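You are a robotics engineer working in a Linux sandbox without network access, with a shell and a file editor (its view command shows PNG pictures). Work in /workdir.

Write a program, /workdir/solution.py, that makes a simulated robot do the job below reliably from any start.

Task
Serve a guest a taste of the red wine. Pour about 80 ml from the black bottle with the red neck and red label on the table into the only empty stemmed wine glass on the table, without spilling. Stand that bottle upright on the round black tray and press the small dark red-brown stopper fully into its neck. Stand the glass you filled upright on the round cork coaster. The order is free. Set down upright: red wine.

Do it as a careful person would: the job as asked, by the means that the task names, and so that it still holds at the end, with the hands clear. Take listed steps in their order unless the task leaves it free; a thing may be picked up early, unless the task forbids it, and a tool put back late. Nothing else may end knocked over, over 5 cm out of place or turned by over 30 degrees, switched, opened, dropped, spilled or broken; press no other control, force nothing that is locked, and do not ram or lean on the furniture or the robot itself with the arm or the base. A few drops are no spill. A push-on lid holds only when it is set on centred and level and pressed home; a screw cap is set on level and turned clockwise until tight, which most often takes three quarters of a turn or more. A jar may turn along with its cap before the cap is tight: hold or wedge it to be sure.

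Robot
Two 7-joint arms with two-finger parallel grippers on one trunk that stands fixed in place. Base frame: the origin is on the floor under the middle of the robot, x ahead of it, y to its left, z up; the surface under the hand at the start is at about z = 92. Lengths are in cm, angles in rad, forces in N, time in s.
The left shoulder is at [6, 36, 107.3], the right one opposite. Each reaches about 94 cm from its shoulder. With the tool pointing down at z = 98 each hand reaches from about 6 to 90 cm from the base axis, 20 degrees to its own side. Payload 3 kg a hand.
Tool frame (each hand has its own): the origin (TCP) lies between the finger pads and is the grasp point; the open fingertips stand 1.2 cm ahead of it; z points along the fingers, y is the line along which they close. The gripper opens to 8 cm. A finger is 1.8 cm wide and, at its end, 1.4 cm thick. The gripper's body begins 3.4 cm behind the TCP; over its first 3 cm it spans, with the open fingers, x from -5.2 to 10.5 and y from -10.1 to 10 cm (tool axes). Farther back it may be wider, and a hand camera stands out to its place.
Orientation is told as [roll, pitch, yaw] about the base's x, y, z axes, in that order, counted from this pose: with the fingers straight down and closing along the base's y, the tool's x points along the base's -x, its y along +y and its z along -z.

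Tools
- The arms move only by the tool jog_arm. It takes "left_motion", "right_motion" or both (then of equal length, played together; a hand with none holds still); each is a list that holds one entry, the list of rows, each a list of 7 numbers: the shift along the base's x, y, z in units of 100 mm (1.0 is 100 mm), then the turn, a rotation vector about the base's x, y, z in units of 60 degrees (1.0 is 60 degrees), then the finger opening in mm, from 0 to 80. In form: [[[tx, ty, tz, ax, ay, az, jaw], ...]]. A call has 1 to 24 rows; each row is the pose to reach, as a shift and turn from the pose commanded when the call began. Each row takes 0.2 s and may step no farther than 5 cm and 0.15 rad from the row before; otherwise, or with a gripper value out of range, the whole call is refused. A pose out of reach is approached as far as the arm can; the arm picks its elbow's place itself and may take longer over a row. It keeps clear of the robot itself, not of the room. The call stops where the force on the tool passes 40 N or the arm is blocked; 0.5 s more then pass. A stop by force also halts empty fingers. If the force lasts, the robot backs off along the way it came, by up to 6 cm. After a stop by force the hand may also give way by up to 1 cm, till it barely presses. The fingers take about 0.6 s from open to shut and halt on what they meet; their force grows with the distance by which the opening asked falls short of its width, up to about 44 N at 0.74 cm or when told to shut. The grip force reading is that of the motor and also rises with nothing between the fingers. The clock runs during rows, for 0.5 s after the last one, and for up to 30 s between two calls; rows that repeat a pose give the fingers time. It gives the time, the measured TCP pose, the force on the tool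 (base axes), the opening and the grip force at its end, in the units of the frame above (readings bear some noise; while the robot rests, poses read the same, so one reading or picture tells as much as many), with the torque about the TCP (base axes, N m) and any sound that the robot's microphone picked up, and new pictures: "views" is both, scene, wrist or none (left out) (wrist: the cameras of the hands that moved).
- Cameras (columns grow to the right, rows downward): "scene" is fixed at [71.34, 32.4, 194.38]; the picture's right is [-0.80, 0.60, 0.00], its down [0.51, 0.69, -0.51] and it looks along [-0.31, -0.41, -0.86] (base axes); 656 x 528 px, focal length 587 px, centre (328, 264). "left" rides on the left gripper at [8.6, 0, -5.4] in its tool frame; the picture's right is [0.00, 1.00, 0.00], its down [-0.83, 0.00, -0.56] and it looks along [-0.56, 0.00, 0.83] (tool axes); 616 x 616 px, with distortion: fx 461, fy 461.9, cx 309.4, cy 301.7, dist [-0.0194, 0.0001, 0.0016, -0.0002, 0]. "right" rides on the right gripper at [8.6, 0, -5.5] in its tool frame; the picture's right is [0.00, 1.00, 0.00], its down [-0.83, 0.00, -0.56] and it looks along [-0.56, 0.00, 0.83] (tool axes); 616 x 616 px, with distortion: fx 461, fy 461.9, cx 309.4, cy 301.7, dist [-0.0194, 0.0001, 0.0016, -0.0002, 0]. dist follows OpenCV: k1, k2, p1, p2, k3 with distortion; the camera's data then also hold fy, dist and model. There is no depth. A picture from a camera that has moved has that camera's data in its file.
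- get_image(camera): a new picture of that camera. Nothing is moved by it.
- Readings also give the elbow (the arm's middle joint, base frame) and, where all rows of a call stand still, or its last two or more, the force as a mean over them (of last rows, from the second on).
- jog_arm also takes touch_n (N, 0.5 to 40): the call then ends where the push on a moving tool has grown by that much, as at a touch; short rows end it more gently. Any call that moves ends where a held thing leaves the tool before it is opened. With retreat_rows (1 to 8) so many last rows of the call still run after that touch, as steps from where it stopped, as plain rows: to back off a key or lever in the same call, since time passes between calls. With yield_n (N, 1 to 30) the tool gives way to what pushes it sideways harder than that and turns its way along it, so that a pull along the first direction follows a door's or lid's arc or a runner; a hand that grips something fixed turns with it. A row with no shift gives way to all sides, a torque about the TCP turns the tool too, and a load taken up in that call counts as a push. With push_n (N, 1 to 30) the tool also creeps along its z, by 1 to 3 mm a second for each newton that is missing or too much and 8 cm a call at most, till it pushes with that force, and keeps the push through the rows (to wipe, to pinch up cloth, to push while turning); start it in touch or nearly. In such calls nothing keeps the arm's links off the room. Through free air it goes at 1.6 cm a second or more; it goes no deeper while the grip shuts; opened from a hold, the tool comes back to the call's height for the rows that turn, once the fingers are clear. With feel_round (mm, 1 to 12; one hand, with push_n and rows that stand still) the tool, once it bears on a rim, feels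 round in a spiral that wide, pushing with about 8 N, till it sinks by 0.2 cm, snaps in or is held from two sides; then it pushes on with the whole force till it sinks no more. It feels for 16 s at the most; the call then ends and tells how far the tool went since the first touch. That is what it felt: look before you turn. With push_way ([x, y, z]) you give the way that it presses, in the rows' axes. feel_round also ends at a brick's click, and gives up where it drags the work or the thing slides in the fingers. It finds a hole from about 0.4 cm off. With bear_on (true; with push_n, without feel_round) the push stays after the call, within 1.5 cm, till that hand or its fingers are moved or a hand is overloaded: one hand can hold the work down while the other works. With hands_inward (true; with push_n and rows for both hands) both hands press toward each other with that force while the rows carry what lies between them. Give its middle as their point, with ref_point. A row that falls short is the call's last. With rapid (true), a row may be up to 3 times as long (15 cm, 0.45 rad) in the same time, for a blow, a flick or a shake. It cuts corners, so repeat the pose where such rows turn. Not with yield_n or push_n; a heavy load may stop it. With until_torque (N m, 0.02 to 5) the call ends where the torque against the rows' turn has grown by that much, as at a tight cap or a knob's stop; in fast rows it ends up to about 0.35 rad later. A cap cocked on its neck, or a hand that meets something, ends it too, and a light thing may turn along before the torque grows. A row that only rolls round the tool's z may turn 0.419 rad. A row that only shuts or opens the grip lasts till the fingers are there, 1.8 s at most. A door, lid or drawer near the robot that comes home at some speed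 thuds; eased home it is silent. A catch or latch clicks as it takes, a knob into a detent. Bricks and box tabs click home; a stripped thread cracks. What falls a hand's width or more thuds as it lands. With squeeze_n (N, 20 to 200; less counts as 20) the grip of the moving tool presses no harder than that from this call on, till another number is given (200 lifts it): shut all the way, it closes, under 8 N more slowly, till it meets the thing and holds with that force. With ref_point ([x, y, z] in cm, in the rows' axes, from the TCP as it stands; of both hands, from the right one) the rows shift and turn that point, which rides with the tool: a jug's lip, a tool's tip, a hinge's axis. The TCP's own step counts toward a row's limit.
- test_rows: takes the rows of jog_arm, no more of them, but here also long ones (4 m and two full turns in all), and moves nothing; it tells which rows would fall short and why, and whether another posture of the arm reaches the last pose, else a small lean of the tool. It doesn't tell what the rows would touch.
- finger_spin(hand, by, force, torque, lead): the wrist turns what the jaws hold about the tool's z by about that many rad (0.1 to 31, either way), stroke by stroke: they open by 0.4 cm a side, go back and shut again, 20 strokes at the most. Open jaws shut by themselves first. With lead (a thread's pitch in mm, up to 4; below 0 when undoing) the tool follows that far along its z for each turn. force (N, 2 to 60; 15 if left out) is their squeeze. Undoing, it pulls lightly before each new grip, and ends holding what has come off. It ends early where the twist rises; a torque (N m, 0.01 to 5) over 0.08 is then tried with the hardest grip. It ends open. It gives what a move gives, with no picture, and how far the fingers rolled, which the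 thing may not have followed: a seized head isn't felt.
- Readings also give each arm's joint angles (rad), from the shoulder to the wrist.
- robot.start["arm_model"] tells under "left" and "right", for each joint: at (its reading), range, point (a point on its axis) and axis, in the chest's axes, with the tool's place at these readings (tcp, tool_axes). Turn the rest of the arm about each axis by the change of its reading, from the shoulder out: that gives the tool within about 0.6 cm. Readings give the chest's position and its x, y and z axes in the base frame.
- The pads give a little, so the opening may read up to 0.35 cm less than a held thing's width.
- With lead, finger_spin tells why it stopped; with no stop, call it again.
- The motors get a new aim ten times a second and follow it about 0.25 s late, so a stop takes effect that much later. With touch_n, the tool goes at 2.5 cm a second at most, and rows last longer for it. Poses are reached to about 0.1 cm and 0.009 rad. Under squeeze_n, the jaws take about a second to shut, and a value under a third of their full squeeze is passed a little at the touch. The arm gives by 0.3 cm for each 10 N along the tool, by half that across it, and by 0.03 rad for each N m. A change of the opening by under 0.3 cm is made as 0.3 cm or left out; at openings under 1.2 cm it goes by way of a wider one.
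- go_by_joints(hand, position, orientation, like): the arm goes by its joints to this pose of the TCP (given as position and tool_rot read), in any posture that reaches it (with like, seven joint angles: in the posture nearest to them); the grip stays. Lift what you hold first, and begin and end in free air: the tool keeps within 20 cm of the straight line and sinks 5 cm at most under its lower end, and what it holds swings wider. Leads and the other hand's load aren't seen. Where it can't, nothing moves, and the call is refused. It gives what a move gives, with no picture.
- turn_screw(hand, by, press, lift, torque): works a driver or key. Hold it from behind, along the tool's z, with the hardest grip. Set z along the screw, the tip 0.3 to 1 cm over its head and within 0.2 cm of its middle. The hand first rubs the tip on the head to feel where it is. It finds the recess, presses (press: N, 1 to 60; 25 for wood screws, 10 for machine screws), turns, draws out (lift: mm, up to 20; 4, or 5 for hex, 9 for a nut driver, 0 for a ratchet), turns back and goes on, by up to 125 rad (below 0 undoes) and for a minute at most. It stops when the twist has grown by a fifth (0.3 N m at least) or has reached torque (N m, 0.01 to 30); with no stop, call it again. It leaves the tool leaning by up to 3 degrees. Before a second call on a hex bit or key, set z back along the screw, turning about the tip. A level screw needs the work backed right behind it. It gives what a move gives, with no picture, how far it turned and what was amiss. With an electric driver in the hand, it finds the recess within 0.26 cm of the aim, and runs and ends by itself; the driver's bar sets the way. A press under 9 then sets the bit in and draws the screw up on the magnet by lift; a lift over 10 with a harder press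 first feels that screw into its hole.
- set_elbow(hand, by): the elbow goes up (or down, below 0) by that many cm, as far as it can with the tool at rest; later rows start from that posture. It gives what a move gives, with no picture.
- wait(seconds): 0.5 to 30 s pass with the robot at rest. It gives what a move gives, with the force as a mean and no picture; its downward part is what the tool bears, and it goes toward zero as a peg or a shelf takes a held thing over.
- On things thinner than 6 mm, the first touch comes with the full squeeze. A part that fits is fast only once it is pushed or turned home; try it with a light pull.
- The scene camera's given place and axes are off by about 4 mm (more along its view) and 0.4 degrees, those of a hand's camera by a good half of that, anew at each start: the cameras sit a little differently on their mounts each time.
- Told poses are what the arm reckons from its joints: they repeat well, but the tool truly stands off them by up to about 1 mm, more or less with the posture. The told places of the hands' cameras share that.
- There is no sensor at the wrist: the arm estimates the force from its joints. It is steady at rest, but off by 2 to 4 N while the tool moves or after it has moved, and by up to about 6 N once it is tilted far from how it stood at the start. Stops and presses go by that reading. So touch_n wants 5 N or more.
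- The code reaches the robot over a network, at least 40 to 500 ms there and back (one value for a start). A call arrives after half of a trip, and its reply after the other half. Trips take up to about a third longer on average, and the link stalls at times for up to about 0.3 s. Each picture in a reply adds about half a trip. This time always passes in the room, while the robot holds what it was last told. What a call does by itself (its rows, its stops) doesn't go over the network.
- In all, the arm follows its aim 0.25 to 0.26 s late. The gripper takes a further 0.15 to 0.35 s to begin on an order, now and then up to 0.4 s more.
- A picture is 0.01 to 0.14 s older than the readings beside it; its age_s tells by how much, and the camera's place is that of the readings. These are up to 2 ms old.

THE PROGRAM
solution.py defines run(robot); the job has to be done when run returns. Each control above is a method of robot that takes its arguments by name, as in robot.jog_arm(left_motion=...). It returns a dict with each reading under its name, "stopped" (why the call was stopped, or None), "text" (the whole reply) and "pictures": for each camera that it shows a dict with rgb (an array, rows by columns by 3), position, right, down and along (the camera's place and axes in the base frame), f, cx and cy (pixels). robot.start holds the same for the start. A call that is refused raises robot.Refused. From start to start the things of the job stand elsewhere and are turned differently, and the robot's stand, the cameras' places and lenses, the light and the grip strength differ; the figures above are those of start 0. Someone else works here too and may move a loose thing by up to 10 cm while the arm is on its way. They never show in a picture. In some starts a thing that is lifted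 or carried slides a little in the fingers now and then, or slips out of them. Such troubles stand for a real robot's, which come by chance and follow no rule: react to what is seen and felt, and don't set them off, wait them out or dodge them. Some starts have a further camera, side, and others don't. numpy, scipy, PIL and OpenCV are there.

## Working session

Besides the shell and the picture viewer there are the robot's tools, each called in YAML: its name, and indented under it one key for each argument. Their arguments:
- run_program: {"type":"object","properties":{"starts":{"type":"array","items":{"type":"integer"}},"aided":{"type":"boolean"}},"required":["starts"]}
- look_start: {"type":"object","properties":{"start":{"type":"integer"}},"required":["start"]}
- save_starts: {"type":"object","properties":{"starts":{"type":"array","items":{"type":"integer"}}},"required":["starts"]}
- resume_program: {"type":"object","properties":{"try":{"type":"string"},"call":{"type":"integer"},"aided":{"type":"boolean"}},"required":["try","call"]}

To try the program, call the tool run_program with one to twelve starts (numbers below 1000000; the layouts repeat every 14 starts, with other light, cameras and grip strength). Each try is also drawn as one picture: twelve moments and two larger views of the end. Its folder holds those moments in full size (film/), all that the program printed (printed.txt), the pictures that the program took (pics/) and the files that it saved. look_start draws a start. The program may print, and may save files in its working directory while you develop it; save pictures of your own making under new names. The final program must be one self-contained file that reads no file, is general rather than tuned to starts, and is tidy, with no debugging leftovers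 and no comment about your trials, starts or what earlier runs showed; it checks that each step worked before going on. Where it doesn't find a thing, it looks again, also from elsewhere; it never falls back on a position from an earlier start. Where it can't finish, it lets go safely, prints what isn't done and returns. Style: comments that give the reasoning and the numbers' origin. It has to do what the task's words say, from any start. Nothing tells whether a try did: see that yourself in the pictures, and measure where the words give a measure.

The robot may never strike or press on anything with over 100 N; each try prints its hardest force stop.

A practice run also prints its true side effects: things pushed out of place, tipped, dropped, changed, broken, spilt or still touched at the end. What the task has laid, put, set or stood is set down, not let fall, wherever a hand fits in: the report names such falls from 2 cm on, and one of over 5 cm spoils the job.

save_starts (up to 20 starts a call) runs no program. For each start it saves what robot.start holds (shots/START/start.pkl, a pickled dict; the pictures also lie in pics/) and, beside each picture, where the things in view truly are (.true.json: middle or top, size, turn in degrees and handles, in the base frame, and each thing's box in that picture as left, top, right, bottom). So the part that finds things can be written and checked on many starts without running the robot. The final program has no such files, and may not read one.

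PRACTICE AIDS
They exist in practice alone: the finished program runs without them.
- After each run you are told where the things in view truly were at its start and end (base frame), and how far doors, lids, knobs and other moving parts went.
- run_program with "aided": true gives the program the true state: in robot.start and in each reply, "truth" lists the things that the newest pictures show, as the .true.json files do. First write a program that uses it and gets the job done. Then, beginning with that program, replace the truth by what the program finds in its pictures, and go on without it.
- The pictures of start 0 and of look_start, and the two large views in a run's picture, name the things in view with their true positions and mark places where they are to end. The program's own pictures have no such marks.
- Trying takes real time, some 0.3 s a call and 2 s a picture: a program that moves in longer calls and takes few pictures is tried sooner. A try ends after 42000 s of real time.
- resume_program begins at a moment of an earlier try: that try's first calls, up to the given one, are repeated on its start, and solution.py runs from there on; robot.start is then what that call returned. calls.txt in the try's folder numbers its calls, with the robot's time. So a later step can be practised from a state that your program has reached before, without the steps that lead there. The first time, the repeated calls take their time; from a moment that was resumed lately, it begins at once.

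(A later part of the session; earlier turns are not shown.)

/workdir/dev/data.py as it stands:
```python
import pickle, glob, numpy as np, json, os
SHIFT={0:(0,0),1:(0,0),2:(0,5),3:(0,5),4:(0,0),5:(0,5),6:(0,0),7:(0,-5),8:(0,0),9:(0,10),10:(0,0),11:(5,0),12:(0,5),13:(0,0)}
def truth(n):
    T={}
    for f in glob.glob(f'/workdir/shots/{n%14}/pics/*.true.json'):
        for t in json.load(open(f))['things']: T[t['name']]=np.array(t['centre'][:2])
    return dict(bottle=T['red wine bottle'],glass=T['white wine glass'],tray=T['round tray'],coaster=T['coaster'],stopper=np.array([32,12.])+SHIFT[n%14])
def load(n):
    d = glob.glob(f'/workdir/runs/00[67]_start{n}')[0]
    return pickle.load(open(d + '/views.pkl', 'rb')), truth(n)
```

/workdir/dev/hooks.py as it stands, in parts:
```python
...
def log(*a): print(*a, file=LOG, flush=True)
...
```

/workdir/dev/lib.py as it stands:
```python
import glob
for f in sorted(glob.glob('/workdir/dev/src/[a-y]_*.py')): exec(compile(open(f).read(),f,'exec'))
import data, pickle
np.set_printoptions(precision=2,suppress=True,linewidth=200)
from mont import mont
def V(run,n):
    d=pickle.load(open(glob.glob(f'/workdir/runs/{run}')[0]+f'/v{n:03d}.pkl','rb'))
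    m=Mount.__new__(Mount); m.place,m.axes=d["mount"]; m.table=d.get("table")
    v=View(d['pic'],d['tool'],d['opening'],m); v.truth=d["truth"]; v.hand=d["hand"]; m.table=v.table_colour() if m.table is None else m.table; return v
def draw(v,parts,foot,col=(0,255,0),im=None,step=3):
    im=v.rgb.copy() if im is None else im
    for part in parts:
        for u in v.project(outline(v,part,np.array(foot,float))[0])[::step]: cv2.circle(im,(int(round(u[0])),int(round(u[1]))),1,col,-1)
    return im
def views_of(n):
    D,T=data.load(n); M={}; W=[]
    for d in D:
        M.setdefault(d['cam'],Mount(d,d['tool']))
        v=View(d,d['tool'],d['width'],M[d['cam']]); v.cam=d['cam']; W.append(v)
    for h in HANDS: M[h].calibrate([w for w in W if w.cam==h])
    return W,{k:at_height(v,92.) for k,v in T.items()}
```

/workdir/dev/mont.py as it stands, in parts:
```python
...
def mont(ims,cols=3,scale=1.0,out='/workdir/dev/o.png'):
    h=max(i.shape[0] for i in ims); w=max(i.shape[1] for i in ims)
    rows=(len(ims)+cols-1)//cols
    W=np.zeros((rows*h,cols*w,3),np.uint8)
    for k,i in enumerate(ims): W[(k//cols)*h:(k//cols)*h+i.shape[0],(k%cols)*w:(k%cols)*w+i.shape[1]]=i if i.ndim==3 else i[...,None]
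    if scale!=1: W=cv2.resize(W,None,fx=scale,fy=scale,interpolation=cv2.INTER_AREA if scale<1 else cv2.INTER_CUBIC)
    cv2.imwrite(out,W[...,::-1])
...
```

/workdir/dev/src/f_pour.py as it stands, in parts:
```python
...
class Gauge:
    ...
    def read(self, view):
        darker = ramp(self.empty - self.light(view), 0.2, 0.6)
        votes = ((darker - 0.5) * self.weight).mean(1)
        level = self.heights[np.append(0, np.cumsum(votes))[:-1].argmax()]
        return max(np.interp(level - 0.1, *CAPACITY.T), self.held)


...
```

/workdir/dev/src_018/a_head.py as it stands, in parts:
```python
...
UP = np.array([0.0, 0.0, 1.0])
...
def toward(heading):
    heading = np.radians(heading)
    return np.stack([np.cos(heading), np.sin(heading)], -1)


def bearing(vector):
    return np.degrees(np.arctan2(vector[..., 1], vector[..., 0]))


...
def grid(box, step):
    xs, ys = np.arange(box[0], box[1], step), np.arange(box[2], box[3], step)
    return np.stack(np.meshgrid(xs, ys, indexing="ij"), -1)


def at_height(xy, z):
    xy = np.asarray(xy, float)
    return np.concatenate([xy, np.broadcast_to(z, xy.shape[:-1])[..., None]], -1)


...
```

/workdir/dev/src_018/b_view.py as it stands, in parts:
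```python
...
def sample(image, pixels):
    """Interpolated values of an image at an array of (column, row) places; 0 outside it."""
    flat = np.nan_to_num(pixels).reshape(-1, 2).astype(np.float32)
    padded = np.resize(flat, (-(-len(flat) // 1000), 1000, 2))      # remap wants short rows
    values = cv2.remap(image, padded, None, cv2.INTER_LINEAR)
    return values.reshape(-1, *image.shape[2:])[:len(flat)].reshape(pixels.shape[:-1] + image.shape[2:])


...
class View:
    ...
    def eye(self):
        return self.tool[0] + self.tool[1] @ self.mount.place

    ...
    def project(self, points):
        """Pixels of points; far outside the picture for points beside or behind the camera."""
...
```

run_program:
  starts: [0,1,2,3,7,9,11,12]
  aided: true

```text
start 0: the program ran to its end; ended at 285 s after 217 calls; force stops 0; side effects: white glass tipped; spilled 85 ml or g; white glass is still touched; something was spilt; picture: runs/019_start0/film.png
truly, at the start (base frame, cm): red wine bottle middle [71.6, -8.0, 108.6], turned -160.0 degrees; white wine glass middle [73.3, 3.6, 102.6], turned -91.0 degrees; round tray middle [50.3, 2.2, 93.2], turned -88.0 degrees; coaster middle [27.5, -27.7, 92.3], turned 16.0 degrees
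truly, at the end (base frame, cm): red wine bottle middle [49.4, -3.9, 109.0], turned -142.0 degrees; white wine glass middle [51.8, 9.8, 142.1], turned -35.0 degrees; round tray middle [50.3, 2.2, 93.2], turned -88.0 degrees; coaster middle [27.5, -27.7, 92.3], turned 16.0 degrees
gauge says 74.28999999999742

start 1: the program ran to its end; ended at 375 s after 284 calls; force stops 0; side effects: none; picture: runs/019_start1/film.png
truly, at the start (base frame, cm): red wine bottle middle [69.3, -14.4, 108.6], turned 117.0 degrees; white wine glass middle [75.7, 21.6, 102.6], turned 25.0 degrees; round tray middle [53.2, 8.0, 93.2], turned -90.0 degrees; coaster middle [32.8, -33.7, 92.3], turned 66.0 degrees; red wine stopper middle [32.0, 12.0, 93.7], turned -90.0 degrees
truly, at the end (base frame, cm): red wine bottle middle [53.6, 7.9, 109.0], turned 148.0 degrees; white wine glass middle [32.9, -33.6, 103.2], turned -3.0 degrees; round tray middle [53.2, 8.0, 93.2], turned -90.0 degrees; coaster middle [32.8, -33.7, 92.3], turned 66.0 degrees
Trouble: the left camera can't be brought over the coaster.
Served 74 ml.

start 2: the program ran to its end; ended at 426 s after 231 calls; force stops 0; side effects: none; picture: runs/019_start2/film.png
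truly, at the start (base frame, cm): red wine bottle middle [72.9, -25.3, 108.6], turned 119.0 degrees; white wine glass middle [75.1, 23.5, 102.6], turned -114.0 degrees; round tray middle [53.3, 13.0, 93.2], turned -90.0 degrees; coaster middle [31.5, -9.4, 92.3], turned 16.0 degrees
truly, at the end (base frame, cm): red wine bottle middle [53.3, 12.8, 109.0], turned 172.0 degrees; white wine glass middle [31.7, -9.3, 103.2], turned -119.0 degrees; round tray middle [53.2, 13.0, 93.2], turned -90.0 degrees; coaster middle [31.5, -9.4, 92.3], turned 16.0 degrees; red wine stopper middle [53.3, 12.8, 125.6], turned -83.0 degrees
Served 85 ml.

start 3: the program ran to its end; ended at 626 s after 453 calls; force stops 0; side effects: none; picture: runs/019_start3/film.png
truly, at the start (base frame, cm): red wine bottle middle [79.3, -27.3, 108.6], turned 174.0 degrees; white wine glass middle [75.5, 8.1, 102.6], turned -151.0 degrees; round tray middle [53.3, 13.0, 93.2], turned -90.0 degrees; coaster middle [32.0, -29.7, 92.3], turned -23.0 degrees
truly, at the end (base frame, cm): red wine bottle middle [53.4, 13.1, 109.0], turned -132.0 degrees; white wine glass middle [32.1, -29.9, 103.2], turned -138.0 degrees; round tray middle [53.3, 13.0, 93.2], turned -90.0 degrees; coaster middle [32.0, -29.7, 92.3], turned -23.0 degrees
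Trouble: the glass isn't to be seen under the hand.
Served 74 ml.

start 7: the program ran to its end; ended at 560 s after 671 calls; force stops 0; side effects: none; picture: runs/019_start7/film.png
truly, at the start (base frame, cm): red wine bottle middle [86.1, -34.3, 108.6], turned -3.0 degrees; white wine glass middle [63.9, -18.6, 102.6], turned -98.0 degrees; round tray middle [61.6, 7.7, 93.2], turned -92.0 degrees; coaster middle [37.1, -27.6, 92.3], turned -89.0 degrees
truly, at the end (base frame, cm): red wine bottle middle [61.6, 7.8, 109.0], turned 52.0 degrees; white wine glass middle [37.1, -27.8, 103.2], turned -43.0 degrees; round tray middle [61.6, 7.7, 93.2], turned -92.0 degrees; coaster middle [37.1, -27.6, 92.3], turned -89.0 degrees
Served 74 ml.

start 9: the program ran to its end; ended at 276 s after 169 calls; force stops 0; side effects: white glass is still touched; picture: runs/019_start9/film.png
truly, at the start (base frame, cm): red wine bottle middle [85.0, -11.7, 108.6], turned 113.0 degrees; white wine glass middle [77.7, 14.5, 102.6], turned -5.0 degrees; round tray middle [55.3, 20.0, 93.2], turned 94.0 degrees; coaster middle [30.2, 4.6, 92.3], turned -132.0 degrees
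truly, at the end (base frame, cm): red wine bottle middle [54.8, 14.2, 109.0], turned 142.0 degrees; white wine glass middle [56.8, 29.8, 127.5], turned 12.0 degrees; round tray middle [55.3, 20.0, 93.2], turned 94.0 degrees; coaster middle [30.2, 4.6, 92.3], turned -132.0 degrees; jar lid middle [51.2, 53.3, 98.1], turned -96.0 degrees; sparkling wine bottle middle [88.0, 33.4, 107.2], turned -90.0 degrees
gauge says 81.40999999999727

start 11: the program ran to its end; ended at 275 s after 213 calls; force stops 0; side effects: white glass tipped; spilled 88 ml or g; white glass is still touched; something was spilt; picture: runs/019_start11/film.png
truly, at the start (base frame, cm): red wine bottle middle [74.7, -23.2, 108.6], turned 151.0 degrees; white wine glass middle [81.2, 1.8, 102.6], turned -96.0 degrees; round tray middle [57.8, 10.2, 93.2], turned -103.0 degrees; coaster middle [32.0, -33.2, 92.3], turned 31.0 degrees
truly, at the end (base frame, cm): red wine bottle middle [56.7, 4.2, 109.0], turned 179.0 degrees; white wine glass middle [58.9, 18.1, 142.1], turned -31.0 degrees; round tray middle [57.8, 10.2, 93.2], turned -103.0 degrees; coaster middle [32.0, -33.2, 92.3], turned 31.0 degrees; jar lid middle [56.2, 43.3, 98.1], turned -96.0 degrees
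gauge says 74.28999999999742

start 12: the program ran to its end; ended at 376 s after 292 calls; force stops 0; side effects: none; picture: runs/019_start12/film.png
truly, at the start (base frame, cm): red wine bottle middle [55.4, -7.1, 108.6], turned 81.0 degrees; white wine glass middle [74.4, 17.9, 102.6], turned 101.0 degrees; round tray middle [51.1, 14.4, 93.2], turned -87.0 degrees; coaster middle [28.1, -17.6, 92.3], turned -154.0 degrees; dark chocolate middle [52.1, -19.9, 93.3], turned 109.0 degrees; dark chocolate middle [50.9, -22.9, 93.3], turned -157.0 degrees; dark chocolate middle [55.1, -21.1, 93.3], turned 23.0 degrees; small dish middle [53.0, -22.0, 93.0], turned -90.0 degrees
truly, at the end (base frame, cm): red wine bottle middle [51.1, 14.7, 109.0], turned 99.0 degrees; white wine glass middle [28.2, -17.6, 103.2], turned 79.0 degrees; round tray middle [51.1, 14.4, 93.2], turned -87.0 degrees; coaster middle [28.1, -17.6, 92.3], turned -154.0 degrees
Trouble: the glass isn't to be seen where it was.
Served 74 ml.
```

```bash
cd /workdir/runs; for d in 019_*; do echo == $d; grep -E 'STEP|END|TROUBLE|poured|NOT FOUND' $d/log.txt; done
```

```text
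== 019_start0
STEP survey 0.0 wall 00:16:08
STEP serve 19.9 wall 00:17:13
   v058 poured [70.73] score 0.000 
   v060 poured [72.51] score 0.000 
   v072 poured [74.29] score 0.000 
STEP dump 248.5 01:13:02
STEP dumped 284.9 01:15:24
END 01:15:24
== 019_start1
STEP survey 0.0 wall 00:15:45
STEP serve 17.9 wall 00:16:30
   v012 tray [53.1   7.78 92.  ] score 0.034 NOT FOUND err [-0.1  -0.22  0.  ] 0.0
   v062 poured [70.73] score 0.000 
   v065 poured [74.29] score 0.000 
STEP stopper 205.0 wall 01:05:39
STEP deliver 260.7 wall 01:08:35
   v080 coaster [ 20.27 -22.69  92.  ] score 0.004 NOT FOUND err [-12.53  11.01   0.  ] 0.0
TROUBLE the left camera can't be brought over the coaster
STEP let_go 303.4 wall 01:10:25
STEP survey 306.2 wall 01:10:29
   v085 glass [ 26.87 -25.16  92.  ] score 0.003 NOT FOUND err [-6.03  8.44 -0.6 ] 0.0
STEP deliver 330.5 wall 01:11:16
END 01:12:43
== 019_start11
STEP survey 0.0 wall 00:15:45
STEP serve 19.0 wall 00:16:49
   v012 tray [57.67 10.28 92.  ] score 0.075 NOT FOUND err [-0.13  0.08  0.  ] 0.0
   v054 poured [68.95] score 0.000 
   v056 poured [72.51] score 0.000 
   v073 poured [74.29] score 0.000 
STEP dump 238.2 01:16:42
STEP dumped 275.0 01:18:24
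END 01:18:24
== 019_start12
STEP survey 0.0 wall 00:15:44
STEP serve 17.8 wall 00:16:42
   v064 poured [70.73] score 0.000 
   v067 poured [74.29] score 0.000 
STEP stopper 205.5 wall 01:04:05
STEP deliver 261.4 wall 01:06:57
   v082 coaster [ 28.04 -17.74  92.  ] score 0.012 NOT FOUND err [-0.06 -0.14  0.  ] 0.0
   v083 glass [ 28.34 -17.61  92.6 ] score 0.034 NOT FOUND err [ 0.14 -0.01  0.  ] 0.0
TROUBLE the glass isn't to be seen where it was
STEP let_go 306.2 wall 01:08:49
STEP survey 308.6 wall 01:08:52
   v088 glass [ 28.23 -17.56  92.6 ] score 0.004 NOT FOUND err [0.03 0.04 0.  ] 0.0
STEP deliver 333.7 wall 01:09:39
END 01:11:03
== 019_start2
STEP survey 0.0 wall 00:16:09
STEP serve 23.0 wall 00:17:15
   v047 poured [84.97] score 0.000 
STEP stopper 248.1 wall 01:05:52
STEP deliver 315.9 wall 01:09:12
   v062 coaster [31.54 -9.33 92.  ] score 0.014 NOT FOUND err [0.04 0.07 0.  ] 0.0
END 01:12:58
== 019_start3
STEP survey 0.0 wall 00:15:45
STEP serve 20.5 wall 00:16:43
   v048 poured [65.39] score 0.000 
   v051 poured [70.73] score 0.000 
   v064 poured [70.73] score 0.000 
   v078 poured [72.51] score 0.000 
   v086 poured [72.51] score 0.000 
   v097 poured [72.51] score 0.000 
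   v111 poured [72.51] score 0.000 
   v123 poured [72.51] score 0.000 
   v137 poured [74.29] score 0.000 
STEP stopper 406.4 wall 02:03:22
STEP deliver 472.8 wall 02:05:54
   v148 glass [53.73 20.36 92.4 ] score 0.031 NOT FOUND err [0.03 0.06 0.  ] 0.0
TROUBLE the glass isn't to be seen under the hand
STEP let_go 490.0 wall 02:06:35
STEP survey 495.7 wall 02:06:46
STEP deliver 511.6 wall 02:07:31
   v160 coaster [ 18.69 -18.86  92.  ] score 0.006 NOT FOUND err [-13.31  10.84   0.  ] 0.0
END 02:10:40
== 019_start7
STEP survey 0.0 wall 00:16:06
STEP serve 18.2 wall 00:17:12
   v060 poured [65.39] score 0.000 
   v062 poured [70.73] score 0.000 
   v079 poured [70.73] score 0.000 
   v094 poured [68.95] score 0.000 
   v117 poured [70.73] score 0.000 
   v141 poured [70.73] score 0.000 
   v146 poured [72.51] score 0.000 
   v177 poured [72.51] score 0.000 
   v193 poured [72.51] score 0.000 
   v214 poured [72.51] score 0.000 
   v229 poured [72.51] score 0.000 
   v251 poured [74.29] score 0.000 
STEP stopper 409.7 wall 02:28:15
STEP deliver 467.7 wall 02:30:46
   v266 coaster [ 49.42 -31.96  92.  ] score 0.009 NOT FOUND err [12.32 -4.36  0.  ] 0.0
END 02:33:41
== 019_start9
STEP survey 0.0 wall 00:16:08
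STEP serve 20.3 wall 00:17:14
   v051 poured [81.41] score 0.000 
STEP dump 234.9 00:57:08
STEP dumped 275.4 00:59:00
END 00:59:00
```

```bash
cd /workdir/runs && for d in 019_start0 019_start11 019_start2 019_start1; do echo == $d; grep -E ' flow |poured|slide' $d/log.txt | cut -c1-70 | tail -42; done
```

```text
== 019_start0
   v032 flow [168.7  75.6   0.    0.    1. ] score 0.000 
   v033 flow [169.8  76.2   0.    0.    1. ] score 0.000 
   v034 flow [170.8  76.8   0.    0.    1. ] score 0.000 
   v035 flow [171.8  77.4   0.    0.    1. ] score 0.000 
   v036 flow [172.8  78.    0.    0.    1. ] score 0.000 
   v037 flow [173.8  78.6   0.    0.    1. ] score 0.000 
   v038 flow [174.8  79.2   0.    0.    1. ] score 0.000 
   v039 flow [175.8  79.8   0.    0.    1. ] score 0.000 
   v040 flow [176.8  80.4   0.    0.    1. ] score 0.000 
   v041 flow [177.8  81.    0.    0.    1. ] score 0.000 
   v042 flow [178.8  81.6   0.    0.    1. ] score 0.000 
   v043 flow [179.9  82.2   0.    0.    1. ] score 0.000 
   v044 flow [181.   82.8   0.    0.    1. ] score 0.000 
   v045 flow [182.   83.4   0.    0.    1. ] score 0.000 
   v046 flow [183.  84.   0.   0.   1.] score 0.000 
   v047 flow [184.   84.6   0.    0.    1. ] score 0.000 
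   v048 flow [185.   85.2   0.    0.    1. ] score 0.000 
   v049 flow [186.   85.8   0.    0.    1. ] score 0.000 
   v050 flow [187.    86.4    1.44   0.58   1.  ] score 0.000 
   v051 flow [188.    86.98  10.14   4.06   1.  ] score 0.000 
   v052 flow [188.9   87.27  26.7   10.45   0.9 ] score 0.000 
   v053 flow [189.9   87.37  29.71   9.92   0.9 ] score 0.000 
   v054 flow [190.9   87.48  41.07   9.43   0.9 ] score 0.000 
   v055 flow [191.9   87.61  53.85  10.26   1.  ] score 0.000 
   v056 flow [192.9   87.65  58.11   9.09   1.  ] score 0.000 
   v057 flow [193.9   87.67  70.73   9.31   1.  ] score 0.000 
   v058 poured [70.73] score 0.000 
   v059 flow [200.8   85.67  83.19   0.     1.  ] score 0.000 
   v060 poured [72.51] score 0.000 
   v061 flow [207.5   83.67  74.29   0.     1.  ] score 0.000 
   v062 flow [208.6   83.82  72.51   0.     1.1 ] score 0.000 
   v063 flow [209.6   83.98  74.29   0.     1.  ] score 0.000 
   v064 flow [210.6   84.13  74.29   0.39   1.  ] score 0.000 
   v065 flow [211.6   84.27  72.51   0.     1.  ] score 0.000 
   v066 flow [212.6   84.42  74.29   0.     1.  ] score 0.000 
   v067 flow [213.6   84.57  74.29   0.36   1.  ] score 0.000 
   v068 flow [214.6   84.71  74.29   0.36   1.  ] score 0.000 
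   v069 flow [215.6   84.85  74.29   0.     1.  ] score 0.000 
   v070 flow [216.6   85.    72.51   0.     1.  ] score 0.000 
   v071 flow [217.6   85.15  84.97   4.27   1.  ] score 0.000 
   v072 poured [74.29] score 0.000 
   v073 slide [ 0.2  -0.2   0.    0.15] score 0.302 
== 019_start11
   v033 flow [157.2  76.8   0.    0.    1. ] score 0.000 
   v034 flow [158.3  77.4   0.    0.    1. ] score 0.000 
   v035 flow [159.3  78.    0.    0.    1. ] score 0.000 
   v036 flow [160.3  78.6   0.    0.    1. ] score 0.000 
   v037 flow [161.4  79.2   0.    0.    1. ] score 0.000 
   v038 flow [162.4  79.8   0.    0.    1. ] score 0.000 
   v039 flow [163.4  80.4   0.    0.    1. ] score 0.000 
   v040 flow [164.4  81.    0.    0.    1. ] score 0.000 
   v041 flow [165.5  81.6   0.    0.    1. ] score 0.000 
   v042 flow [166.5  82.2   0.    0.    1. ] score 0.000 
   v043 flow [167.5  82.8   0.    0.    1. ] score 0.000 
   v044 flow [168.5  83.4   0.    0.    1. ] score 0.000 
   v045 flow [169.6  84.    0.    0.    1. ] score 0.000 
   v046 flow [170.6  84.6   0.    0.    1. ] score 0.000 
   v047 flow [171.6   85.2    0.96   0.38   1.  ] score 0.000 
   v048 flow [172.6   85.79   7.38   2.95   1.  ] score 0.000 
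   v049 flow [173.7   86.11  11.98   4.56   1.  ] score 0.000 
   v050 flow [174.7   86.38  28.54   9.49   1.  ] score 0.000 
   v051 flow [175.8   86.52  32.55   8.9    1.  ] score 0.000 
   v052 flow [176.8   86.67  45.33   9.37   1.  ] score 0.000 
   v053 flow [177.8   86.81  62.37  12.66   1.  ] score 0.000 
   v054 poured [68.95] score 0.000 
   v055 flow [185.1   84.81  79.63   0.     1.  ] score 0.000 
   v056 poured [72.51] score 0.000 
   v057 flow [191.5   82.81  72.51   0.     1.  ] score 0.000 
   v058 flow [192.5   82.96  72.51   0.     1.  ] score 0.000 
   v059 flow [193.6   83.11  72.51   0.     1.  ] score 0.000 
   v060 flow [194.7   83.26  72.51   0.     1.  ] score 0.000 
   v061 flow [195.8   83.41  72.51   0.     1.1 ] score 0.000 
   v062 flow [196.8   83.57  72.51   0.     1.  ] score 0.000 
   v063 flow [197.8   83.72  72.51   0.     1.  ] score 0.000 
   v064 flow [198.9   83.87  72.51   0.     1.  ] score 0.000 
   v065 flow [199.9   84.02  72.51   0.     1.  ] score 0.000 
   v066 flow [201.    84.17  72.51   0.     1.  ] score 0.000 
   v067 flow [202.    84.32  72.51   0.     1.  ] score 0.000 
   v068 flow [203.2   84.47  70.73   0.     1.  ] score 0.000 
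   v069 flow [204.2   84.62  72.51   0.     1.  ] score 0.000 
   v070 flow [205.2   84.77  72.51   0.42   1.  ] score 0.000 
   v071 flow [206.3   84.91  72.51   0.28   1.  ] score 0.000 
   v072 flow [207.3   85.06  84.97   4.98   1.  ] score 0.000 
   v073 poured [74.29] score 0.000 
   v074 slide [ 0.3 -0.3 -0.6 -0.3] score 0.285 
== 019_start2
   v028 slide [ 0.   -0.   -0.15 -0.45] score 0.291 
   v029 slide [ 0.4  -0.4   0.45 -0.15] score 0.286 
   v030 slide [ 0.6  -0.6   0.6  -0.15] score 0.263 
   v031 flow [183.9  75.    0.    0.    1. ] score 0.000 
   v032 flow [185.8  75.6   0.    0.    1.9] score 0.000 
   v033 flow [187.6  76.5   0.    0.    1.8] score 0.000 
   v034 flow [189.3  77.4   0.    0.    1.7] score 0.000 
   v035 flow [191.2  78.3   0.    0.    1.7] score 0.000 
   v036 flow [192.9  79.2   0.    0.    1.7] score 0.000 
   v037 flow [194.7  80.1   0.    0.    1.7] score 0.000 
   v038 flow [196.5  81.    0.    0.    1.7] score 0.000 
   v039 flow [198.3  81.9   0.    0.    1.8] score 0.000 
   v040 flow [200.1  82.8   0.    0.    1.8] score 0.000 
   v041 flow [201.8  83.7   0.    0.    1.7] score 0.000 
   v042 flow [203.6   84.6    3.84   1.54   1.7 ] score 0.000 
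   v043 flow [205.4   85.21   3.84   0.6    1.7 ] score 0.000 
   v044 flow [207.2   85.86  18.42   5.83   1.8 ] score 0.000 
   v045 flow [209.    86.29  41.07  11.33   1.8 ] score 0.000 
   v046 flow [210.7   86.44  53.85   9.14   1.7 ] score 0.000 
   v047 poured [84.97] score 0.000 
   v048 slide [-0.7   0.7   0.6  -0.15] score 0.288 
== 019_start1
   v028 slide [ 0.3  -0.3  -0.45 -0.3 ] score 0.284 
   v029 slide [ 0.6  -0.6   0.6   0.15] score 0.492 
   v030 slide [ 0.7  -0.7   0.6   0.15] score 0.403 
   v031 flow [141.4  75.    0.    0.    1. ] score 0.000 
   v032 flow [142.4  75.6   0.    0.    1. ] score 0.000 
   v033 flow [143.3  76.2   0.    0.    0.9] score 0.000 
   v034 flow [144.2   76.74   0.     0.     0.9 ] score 0.000 
   v035 flow [145.1   77.28   0.     0.     0.9 ] score 0.000 
   v036 flow [145.9   77.82   0.     0.     0.8 ] score 0.000 
   v037 flow [146.8  78.3   0.    0.    0.8] score 0.000 
   v038 flow [147.7   78.78   0.     0.     0.8 ] score 0.000 
   v039 flow [148.6   79.26   0.     0.     0.9 ] score 0.000 
   v040 flow [149.5  79.8   0.    0.    0.9] score 0.000 
   v041 flow [150.3   80.34   0.     0.     0.8 ] score 0.000 
   v042 flow [151.4   80.82   0.     0.     0.8 ] score 0.000 
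   v043 flow [152.2  81.3   0.    0.    0.8] score 0.000 
   v044 flow [153.1   81.78   0.     0.     0.8 ] score 0.000 
   v045 flow [154.    82.26   0.     0.     0.8 ] score 0.000 
   v046 flow [154.9   82.74   0.     0.     0.9 ] score 0.000 
   v047 flow [155.7   83.28   0.     0.     0.8 ] score 0.000 
   v048 flow [156.6   83.76   0.     0.     0.8 ] score 0.000 
   v049 flow [157.5   84.24   0.     0.     0.8 ] score 0.000 
   v050 flow [158.3   84.72   0.     0.     0.8 ] score 0.000 
   v051 flow [159.2  85.2   0.    0.    0.8] score 0.000 
   v052 flow [160.1   85.68   0.     0.     0.8 ] score 0.000 
   v053 flow [160.9   86.16   0.     0.     0.8 ] score 0.000 
   v054 flow [161.8   86.64   1.44   0.58   0.8 ] score 0.000 
   v055 flow [162.7   87.11  20.26   8.1    0.8 ] score 0.000 
   v056 flow [163.6   87.25  21.18   8.34   0.9 ] score 0.000 
   v057 flow [164.4   87.4   31.13  11.04   0.8 ] score 0.000 
   v058 flow [165.3   87.47  43.91   9.42   0.8 ] score 0.000 
   v059 flow [166.2   87.58  53.85  12.57   0.8 ] score 0.000 
   v060 flow [167.1   87.57  58.11   9.66   0.9 ] score 0.000 
   v061 flow [167.9   87.57  70.73  10.29   0.8 ] score 0.000 
   v062 poured [70.73] score 0.000 
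   v063 flow [174.3   85.57  72.51   0.     1.  ] score 0.000 
   v064 flow [175.2   85.72  83.19   4.27   0.9 ] score 0.000 
   v065 poured [74.29] score 0.000 
   v066 slide [-0.1   0.1   0.15 -0.15] score 0.276 
```

```bash
cd /workdir/dev && cat mont.py && cat > t36.py <<'EOF'
from lib import *
import sys
def crop(run,n,foot=None):
    v=V(run,n); t=v.truth['glass'][:3]
    u=v.project(t+16*UP).astype(int)
    return v.rgb[max(u[1]-170,0):u[1]+150,max(u[0]-120,0):u[0]+120]
ims=[cv2.resize(crop('019_start0',n),(360,480),interpolation=cv2.INTER_CUBIC) for n in (31,50,51,52,55,57,58,59,71,72)]
cv2.imwrite('o.png',np.vstack([np.hstack(ims[:5]),np.hstack(ims[5:])])[...,::-1])
EOF
python3 t36.py
```

```text
import sys,pickle,glob,cv2,numpy as np
def load(f):
    return pickle.load(open(f,'rb'))['rgb'] if f.endswith('.pkl') else cv2.imread(f)[...,::-1]
def mont(ims,cols=3,scale=1.0,out='/workdir/dev/o.png'):
    h=max(i.shape[0] for i in ims); w=max(i.shape[1] for i in ims)
    rows=(len(ims)+cols-1)//cols
    W=np.zeros((rows*h,cols*w,3),np.uint8)
    for k,i in enumerate(ims): W[(k//cols)*h:(k//cols)*h+i.shape[0],(k%cols)*w:(k%cols)*w+i.shape[1]]=i if i.ndim==3 else i[...,None]
    if scale!=1: W=cv2.resize(W,None,fx=scale,fy=scale,interpolation=cv2.INTER_AREA if scale<1 else cv2.INTER_CUBIC)
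    cv2.imwrite(out,W[...,::-1])
if __name__=='__main__':
    cols=int(sys.argv[1]); sc=float(sys.argv[2]); rot=sys.argv[3]=='r'
    ims=[load(f) for f in sys.argv[4:]]
    mont([np.ascontiguousarray(i[::-1,::-1]) if rot else i for i in ims],cols,sc)
```

View /workdir/dev/o.png

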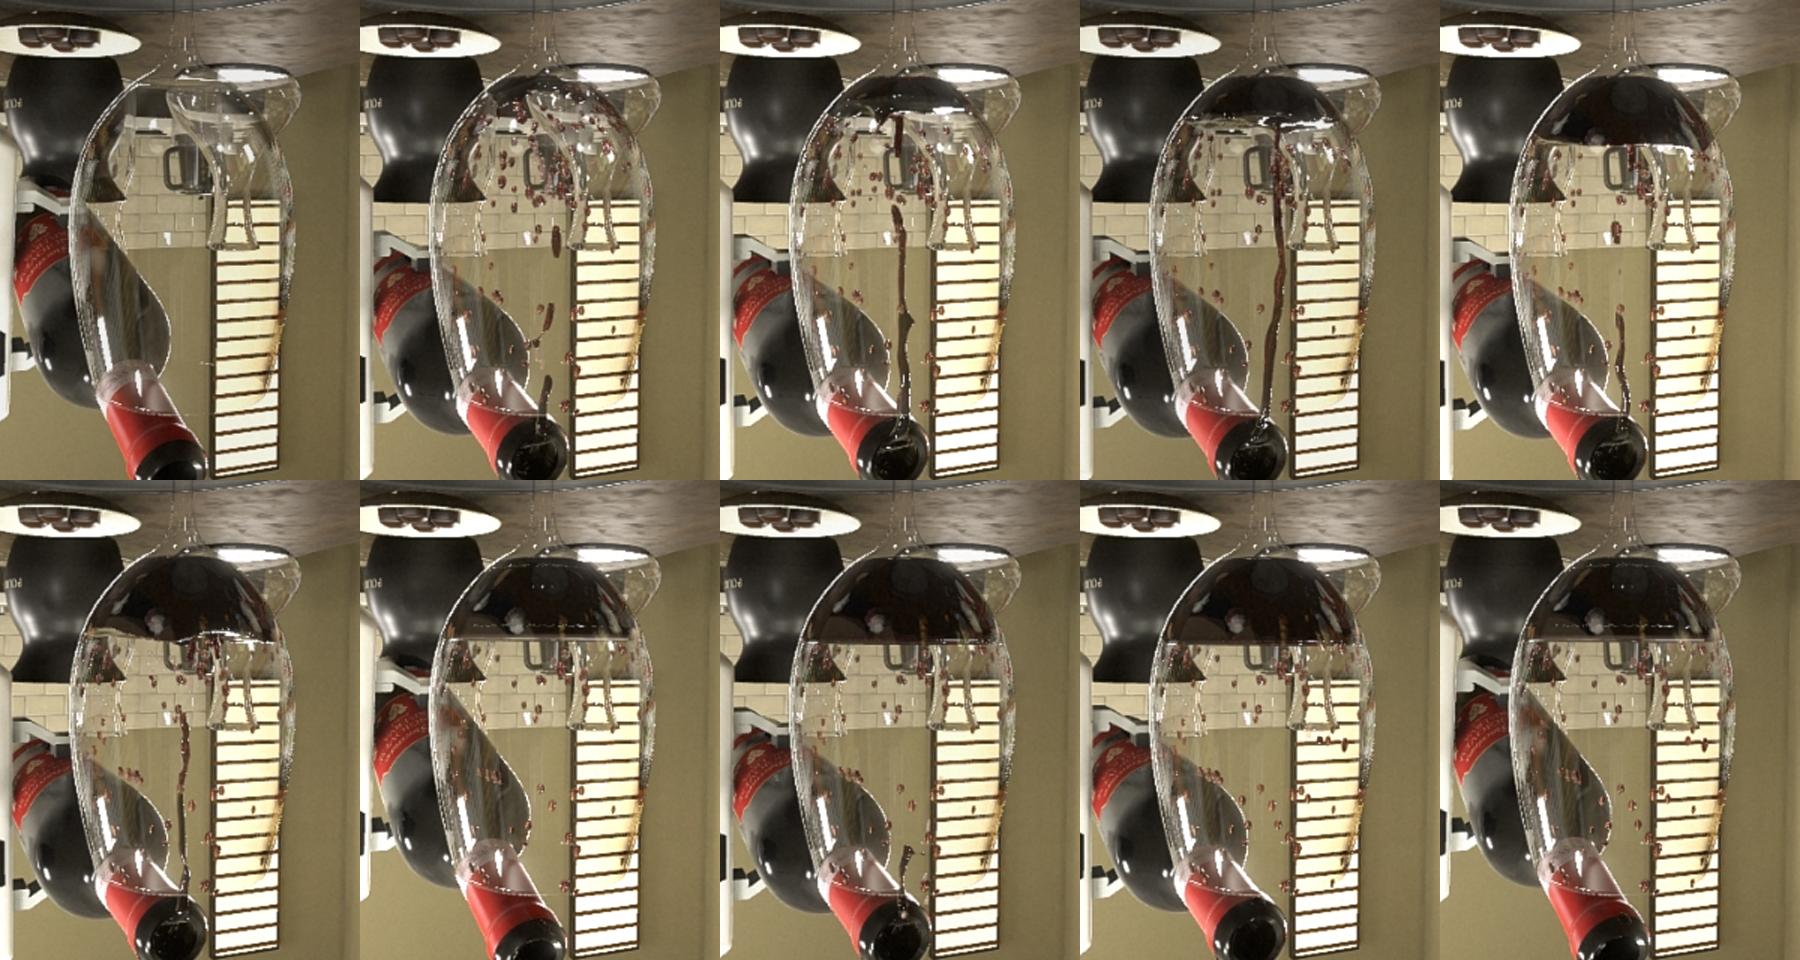

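```bash
cd /workdir/dev && grep -E 'v030 glass|v029 glass' ../runs/019_start{0,11,2,7}/log.txt; cat > t36.py <<'EOF'
from lib import *
import sys,re
def foot_of(run):
    L=open(f'../runs/{run}/log.txt').read(); L=L[:L.index(' flow ')]
    m=list(re.finditer(r'v(\d+) glass \[([^\]]*)\]',L))[-1]
    return int(m.group(1)),np.array(m.group(2).split(),float)
def rect(run,n):
    v=V(run,n); t=foot_of(run)[1]
    across = at_height(toward(bearing(t - v.eye) + 90), 0.0)
    H=np.arange(14.5,8.5,-0.0125); X=np.arange(-5,5,0.0125*1.4)
    P=t+H[:,None,None]*UP+X[None,:,None]*across
    im=sample(v.rgb,v.project(P)).copy()
    im=(255*(im/255.)**0.6).astype(np.uint8)
    for h in np.arange(9,14.1,.5):
        r=int((14.5-h)/0.0125); im[r,:20]=(0,255,0); im[r,-20:]=(0,255,0); cv2.putText(im,str(h),(22,r+4),0,.4,(0,255,0))
    cv2.putText(im,f'{run} {n} eye {v.eye[2]-t[2]:.2f}',(100,15),0,.5,(0,255,255))
    return im
if __name__=='__main__':
    mont([rect(*a) for a in (('019_start0',30),('019_start0',71),('019_start0',72),('019_start11',30),('019_start11',72),('019_start11',73))],3)
EOF
python3 t36.py
```

```text
../runs/019_start0/log.txt:   v029 glass [51.3   9.98 92.32] score 0.437  err [-0.1   0.28 -0.08] 0.0
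../runs/019_start0/log.txt:   v030 glass [51.3   9.97 92.32] score 0.432  err [-0.1   0.27 -0.08] 0.0
../runs/019_start11/log.txt:   v029 glass [58.59 18.2  92.44] score 0.398  err [-0.11  0.2   0.04] 0.0
../runs/019_start2/log.txt:   v029 glass [53.25 20.71 92.5 ] score 0.433  err [-0.15  0.21  0.1 ] 0.0
../runs/019_start2/log.txt:   v030 glass [53.21 20.73 92.52] score 0.443  err [-0.19  0.23  0.12] 0.0
../runs/019_start7/log.txt:   v029 glass [62.94 15.57 92.36] score 0.408  err [-0.16  0.17 -0.04] 0.0
```

View /workdir/dev/o.png

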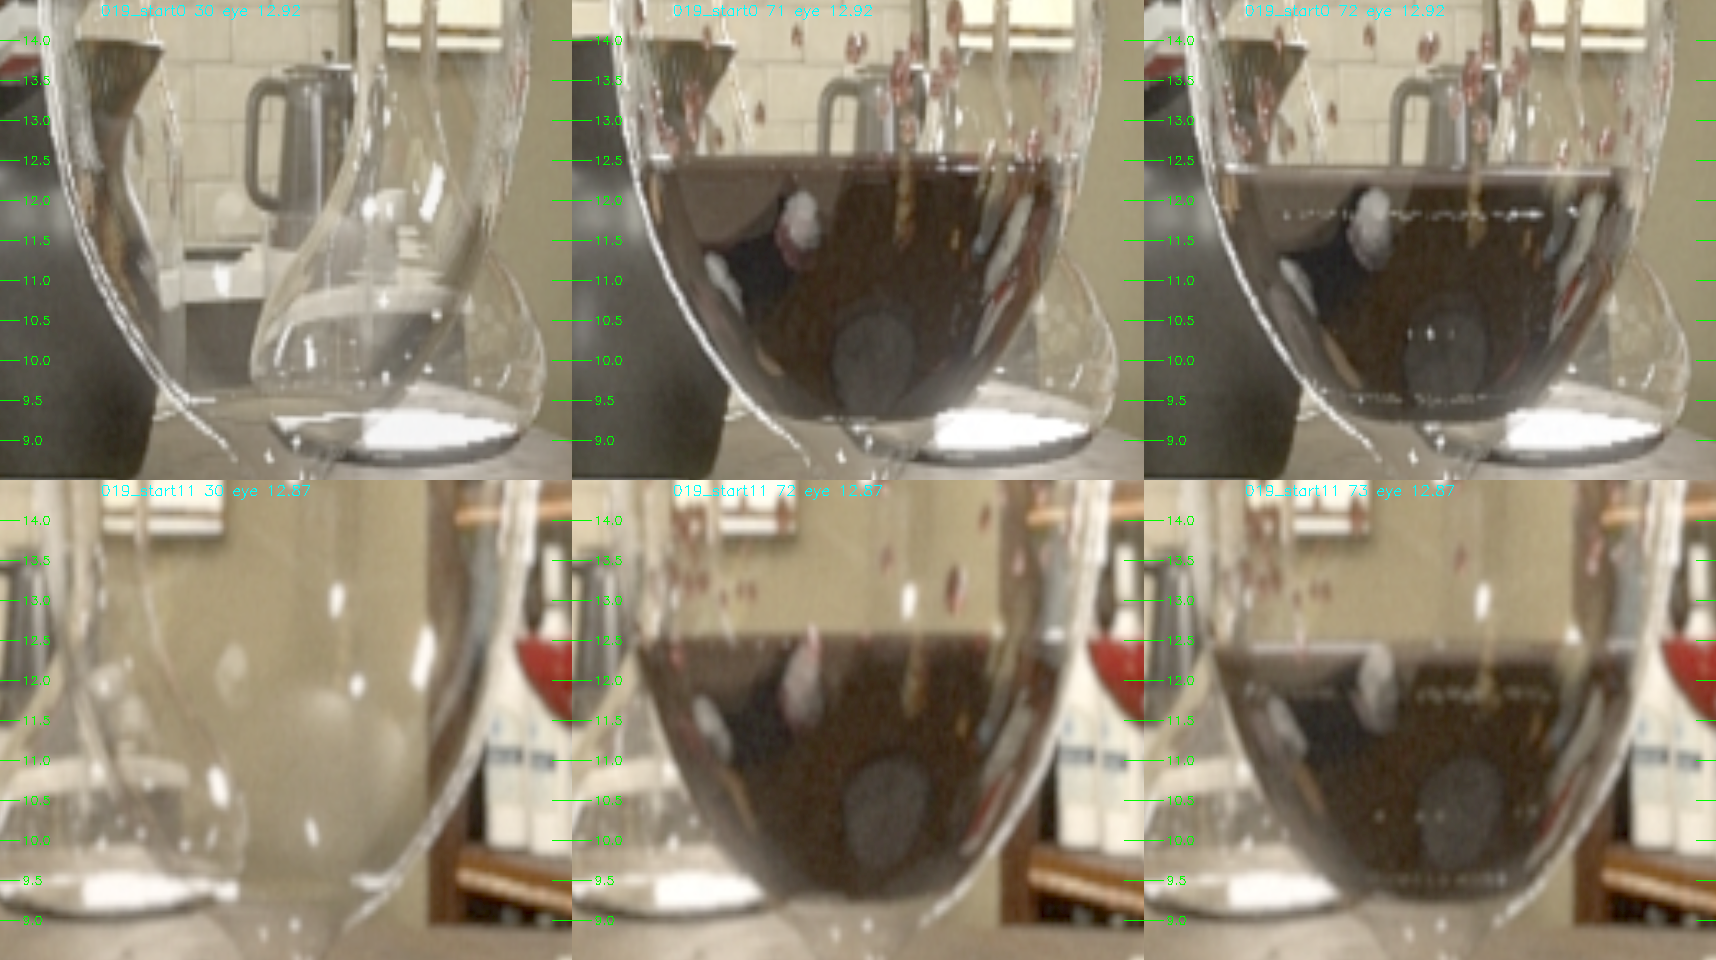

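```bash
cd /workdir/dev && cat > t37.py <<'EOF'
from lib import *
import re
import matplotlib; matplotlib.use('Agg'); import matplotlib.pyplot as plt
fig,ax=plt.subplots(2,4,figsize=(18,9))
for a,d in zip(ax.ravel(),sorted(glob.glob('../runs/019*'))):
    L=open(d+'/log.txt').read(); i=L.index(' poured ')
    F=np.array([m.split() for m in re.findall(r'flow \[([^\]]*)\]',L[:i])],float)
    p=float(re.search(r'poured \[([^\]]*)\]',L).group(1))+11
    k=max(np.argmax(F[:,2]>0)-2,0); F=F[k:]
    after=[l[:7] for l in L[L[:i].rindex(' flow '):i].split('\n') if ' jog_ ' in l]
    print(d[-7:],'cycle',np.diff(F[:,0]).mean().round(2),'final',p,'t',F[:,0]-F[0,0],'tilt',F[:,1],'ml',F[:,2].round(0),'back done',[round(float(x)-F[0,0],1) for x in after])
    a.plot(F[:,0]-F[0,0],F[:,2],'o-'); a.axhline(p); a.plot(F[:,0]-F[0,0],(F[:,1]-F[0,1])*20,'r.-'); a.set_title(d[-7:]); a.grid()
plt.savefig('o.png',dpi=80)
EOF
python3 t37.py; grep -B3 -A3 'v046 flow' ../runs/019_start2/log.txt | cut -c1-200; tail -5 ../runs/019_start9/log.txt | cut -c1-400
```

```text
 209.0 jog_ r [ 54.66  -1.03 115.44] q[ 0.7 -0.1  0.1  2.4 -2.2  0.9 -2.2] F[ 3. -2. -9.] w7.25    
   v045 flow [209.    86.29  41.07  11.33   1.8 ] score 0.000 
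 210.7 jog_ r [ 54.6   -0.99 115.55] q[ 0.7 -0.1  0.1  2.4 -2.2  0.9 -2.2] F[ 3. -2. -9.] w7.25    
   v046 flow [210.7   86.44  53.85   9.14   1.7 ] score 0.000 
 214.1 jog_ r [ 54.57  -0.41 112.1 ] q[ 0.7 -0.1  0.1  2.4 -2.2  1.  -1.9] F[ 1. -0. -9.] w7.25    
   v047 poured [84.97] score 0.000 
 224.8 jog_ r [ 52.45   5.29 109.08] q[ 0.8  0.1  0.2  2.3 -2.1  1.1 -0.8] F[  2.   0. -10.] w7.25    
 265.8 jog_ l [ 55.15  27.85 124.94] q[-0.  -0.5 -0.   2.3  1.   0.9  1.7] F[-1. -2. -1.] w7.42    
 267.9 jog_ l [ 60.22  34.06 135.83] q[-0.1 -0.3 -0.1  1.9  0.9  1.2  1.8] F[ 0. -1. -1.] w7.42    
 270.6 jog_ l [ 60.24  34.05 135.82] q[-0.6 -0.2  0.3  1.8  1.2  1.6  2.1] F[-1.  0. -2.] w7.42    
STEP dumped 275.4 00:59:00
END 00:59:00Traceback (most recent call last):
  File "/workdir/dev/t37.py", line 3, in <module>
    import matplotlib; matplotlib.use('Agg'); import matplotlib.pyplot as plt
    ^^^^^^^^^^^^^^^^^
ModuleNotFoundError: No module named 'matplotlib'
```

```bash
cd /workdir/dev && sed -i '/matplotlib/d;/^fig/d;/a.plot/d;/plt.savefig/d;s/for a,d in zip(ax.ravel(),sorted(glob.glob(.\.\.\/runs\/019\*.))):/for d in sorted(glob.glob("..\/runs\/019*")):/' t37.py && python3 t37.py
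```

```text
_start0 cycle 0.99 final 81.73 t [0.  1.  2.  3.  3.9 4.9 5.9 6.9 7.9 8.9] tilt [85.2  85.8  86.4  86.98 87.27 87.37 87.48 87.61 87.65 87.67] ml [ 0.  0.  1. 10. 27. 30. 41. 54. 58. 71.] back done [np.float64(10.3)]
_start1 cycle 0.87 final 81.73 t [0.  0.8 1.7 2.6 3.5 4.3 5.2 6.1 7.  7.8] tilt [85.68 86.16 86.64 87.11 87.25 87.4  87.47 87.58 87.57 87.57] ml [ 0.  0.  1. 20. 21. 31. 44. 54. 58. 71.] back done [np.float64(9.1)]
start11 cycle 1.03 final 79.95 t [0.  1.  2.  3.  4.1 5.1 6.2 7.2 8.2] tilt [84.   84.6  85.2  85.79 86.11 86.38 86.52 86.67 86.81] ml [ 0.  0.  1.  7. 12. 29. 33. 45. 62.] back done [np.float64(10.1)]
start12 cycle 0.86 final 81.73 t [ 0.   0.9  1.8  2.6  3.5  4.4  5.2  6.1  6.9  7.8  8.6  9.5 10.3 11.3 12.1] tilt [84.   84.48 84.96 85.42 85.9  86.38 86.7  86.95 87.14 87.25 87.37 87.46 87.63 87.72 87.79] ml [ 0.  0.  2.  0.  0.  2.  7. 15. 26. 31. 41. 42. 52. 58. 69.] back done [np.float64(13.5)]
_start2 cycle 1.77 final 95.97 t [ 0.   1.7  3.5  5.3  7.1  8.9 10.6] tilt [82.8  83.7  84.6  85.21 85.86 86.29 86.44] ml [ 0.  0.  4.  4. 18. 41. 54.] back done [np.float64(14.0)]
_start3 cycle 1.5 final 76.39 t [0.  1.5 3.  4.5] tilt [87.12 88.02 88.92 88.95] ml [ 0.  0. 34. 44.] back done [np.float64(7.9)]
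_start7 cycle 0.82 final 76.39 t [0.  0.8 1.6 2.4 3.3 4.1 4.9 5.7 6.5 7.4 8.2 9. ] tilt [83.82 84.3  84.78 85.26 85.5  85.69 85.8  85.86 86.05 86.18 86.49 86.47] ml [ 0.  0.  0.  8. 15. 24. 38. 29. 44. 40. 57. 73.] back done [np.float64(10.2)]
_start9 cycle 1.4 final 92.41 t [0.  1.4 2.8 4.2 5.6 7.  8.4] tilt [86.52 87.36 88.2  88.53 88.75 89.03 89.3 ] ml [ 0.  0. 15. 25. 35. 45. 60.] back done [np.float64(11.1)]
```

```bash
cd /workdir/dev && cat > t38.py <<'EOF'
from lib import *
import re
from scipy.optimize import least_squares
D=[]
for d in sorted(glob.glob("../runs/019*")):
    L=open(d+'/log.txt').read(); i=L.index(' poured ')
    F=np.array([m.split() for m in re.findall(r'flow \[([^\]]*)\]',L[:i])],float)
    p=float(re.search(r'poured \[([^\]]*)\]',L).group(1))+11
    k=max(np.argmax(F[:,2]>0)-4,0); F=F[k:]
    back=float([l[:7] for l in L[L[:i].rindex(' flow '):i].split('\n') if ' jog_ ' in l][0])
    cyc=np.diff(F[:,0]).mean()
    D.append((F[:,0]-F[0,0],F[:,1],F[:,2],p,back-F[0,0],cyc))
def sim(d,th0,k,c,lag,pw,dt=.05):
    t,th,ml,p,back,cyc=d; trip=(cyc-.72)/2.5
    # a nudge that ends at t began 0.7 s before; the way back has 4 rows
    T=np.arange(0,back+3,dt)
    kt=np.concatenate([[a-.7+.25,a-.5+.25] for a in t[1:]]+[[back-1.3+.25,back-1.1+.25,back-.9+.25]])
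    kv=np.concatenate([[a,b] for a,b in zip(th,th[1:])]+[[th[-1],th[-1]-1.9,th[-1]-6]])
    TH=np.interp(T,kt,kv); V=0;Q=0;Vs=[]
    for x in TH:
        h=max(x-th0-V/c,0); Q+=(k*h**pw-Q)*dt/lag; V+=Q*dt; Vs.append(V)
    return np.interp(t+trip-.07-.2,T,Vs),V
def res(x):
    r=[]
    for d,th0 in zip(D,x[4:]):
        m,V=sim(d,th0,*x[:4]); r+=list((m-d[2])/4)+[(V-d[3])/2]
    return r
x=least_squares(res,[6,55,.5,1.5]+[d[1][np.argmax(d[2]>3)]-2 for d in D],bounds=([0,20,.06,.3]+[0]*8,[50,200,3,3]+[99]*8),diff_step=1e-4).x
print(x,np.std(res(x)))
for d,th0 in zip(D,x[4:]):
    m,V=sim(d,th0,*x[:4]); print((d[2]-m).round(0),round(d[3]-V,1))
EOF
python3 t38.py
```

```text
[ 7.05 66.29  0.83  0.71 85.11 85.04 84.12 85.29 83.7  86.18 83.81 86.42] 0.9143266576993175
[ 0.  0. -0. -1. -3. -1.  8.  1.  2.  4. -2.  0.] -1.5
[ 0. -0. -1. -3. -7.  5. -3. -1.  2.  2. -3.  2.] 0.3
[ 0.  0.  0. -0. -2. -1. -5.  2. -6. -3.  3.] 1.3
[ 0.  0.  0.  0.  2. -0. -1. -1. -1.  0.  5.  2.  5. -2.  0. -4. -0.] -0.3
[ 0.  0.  0.  0.  3. -7. -7. -2. -8.] 3.2
[ 0. -0. -1. -9. 11.  3.] -1.1
[  0.   0.  -0.  -0.  -1.   3.   3.   5.  12.  -5.   3. -10.  -1.   7.] -2.0
[ 0.  0. -0. -2.  6.  4.  0. -5. -5.] 1.0
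```

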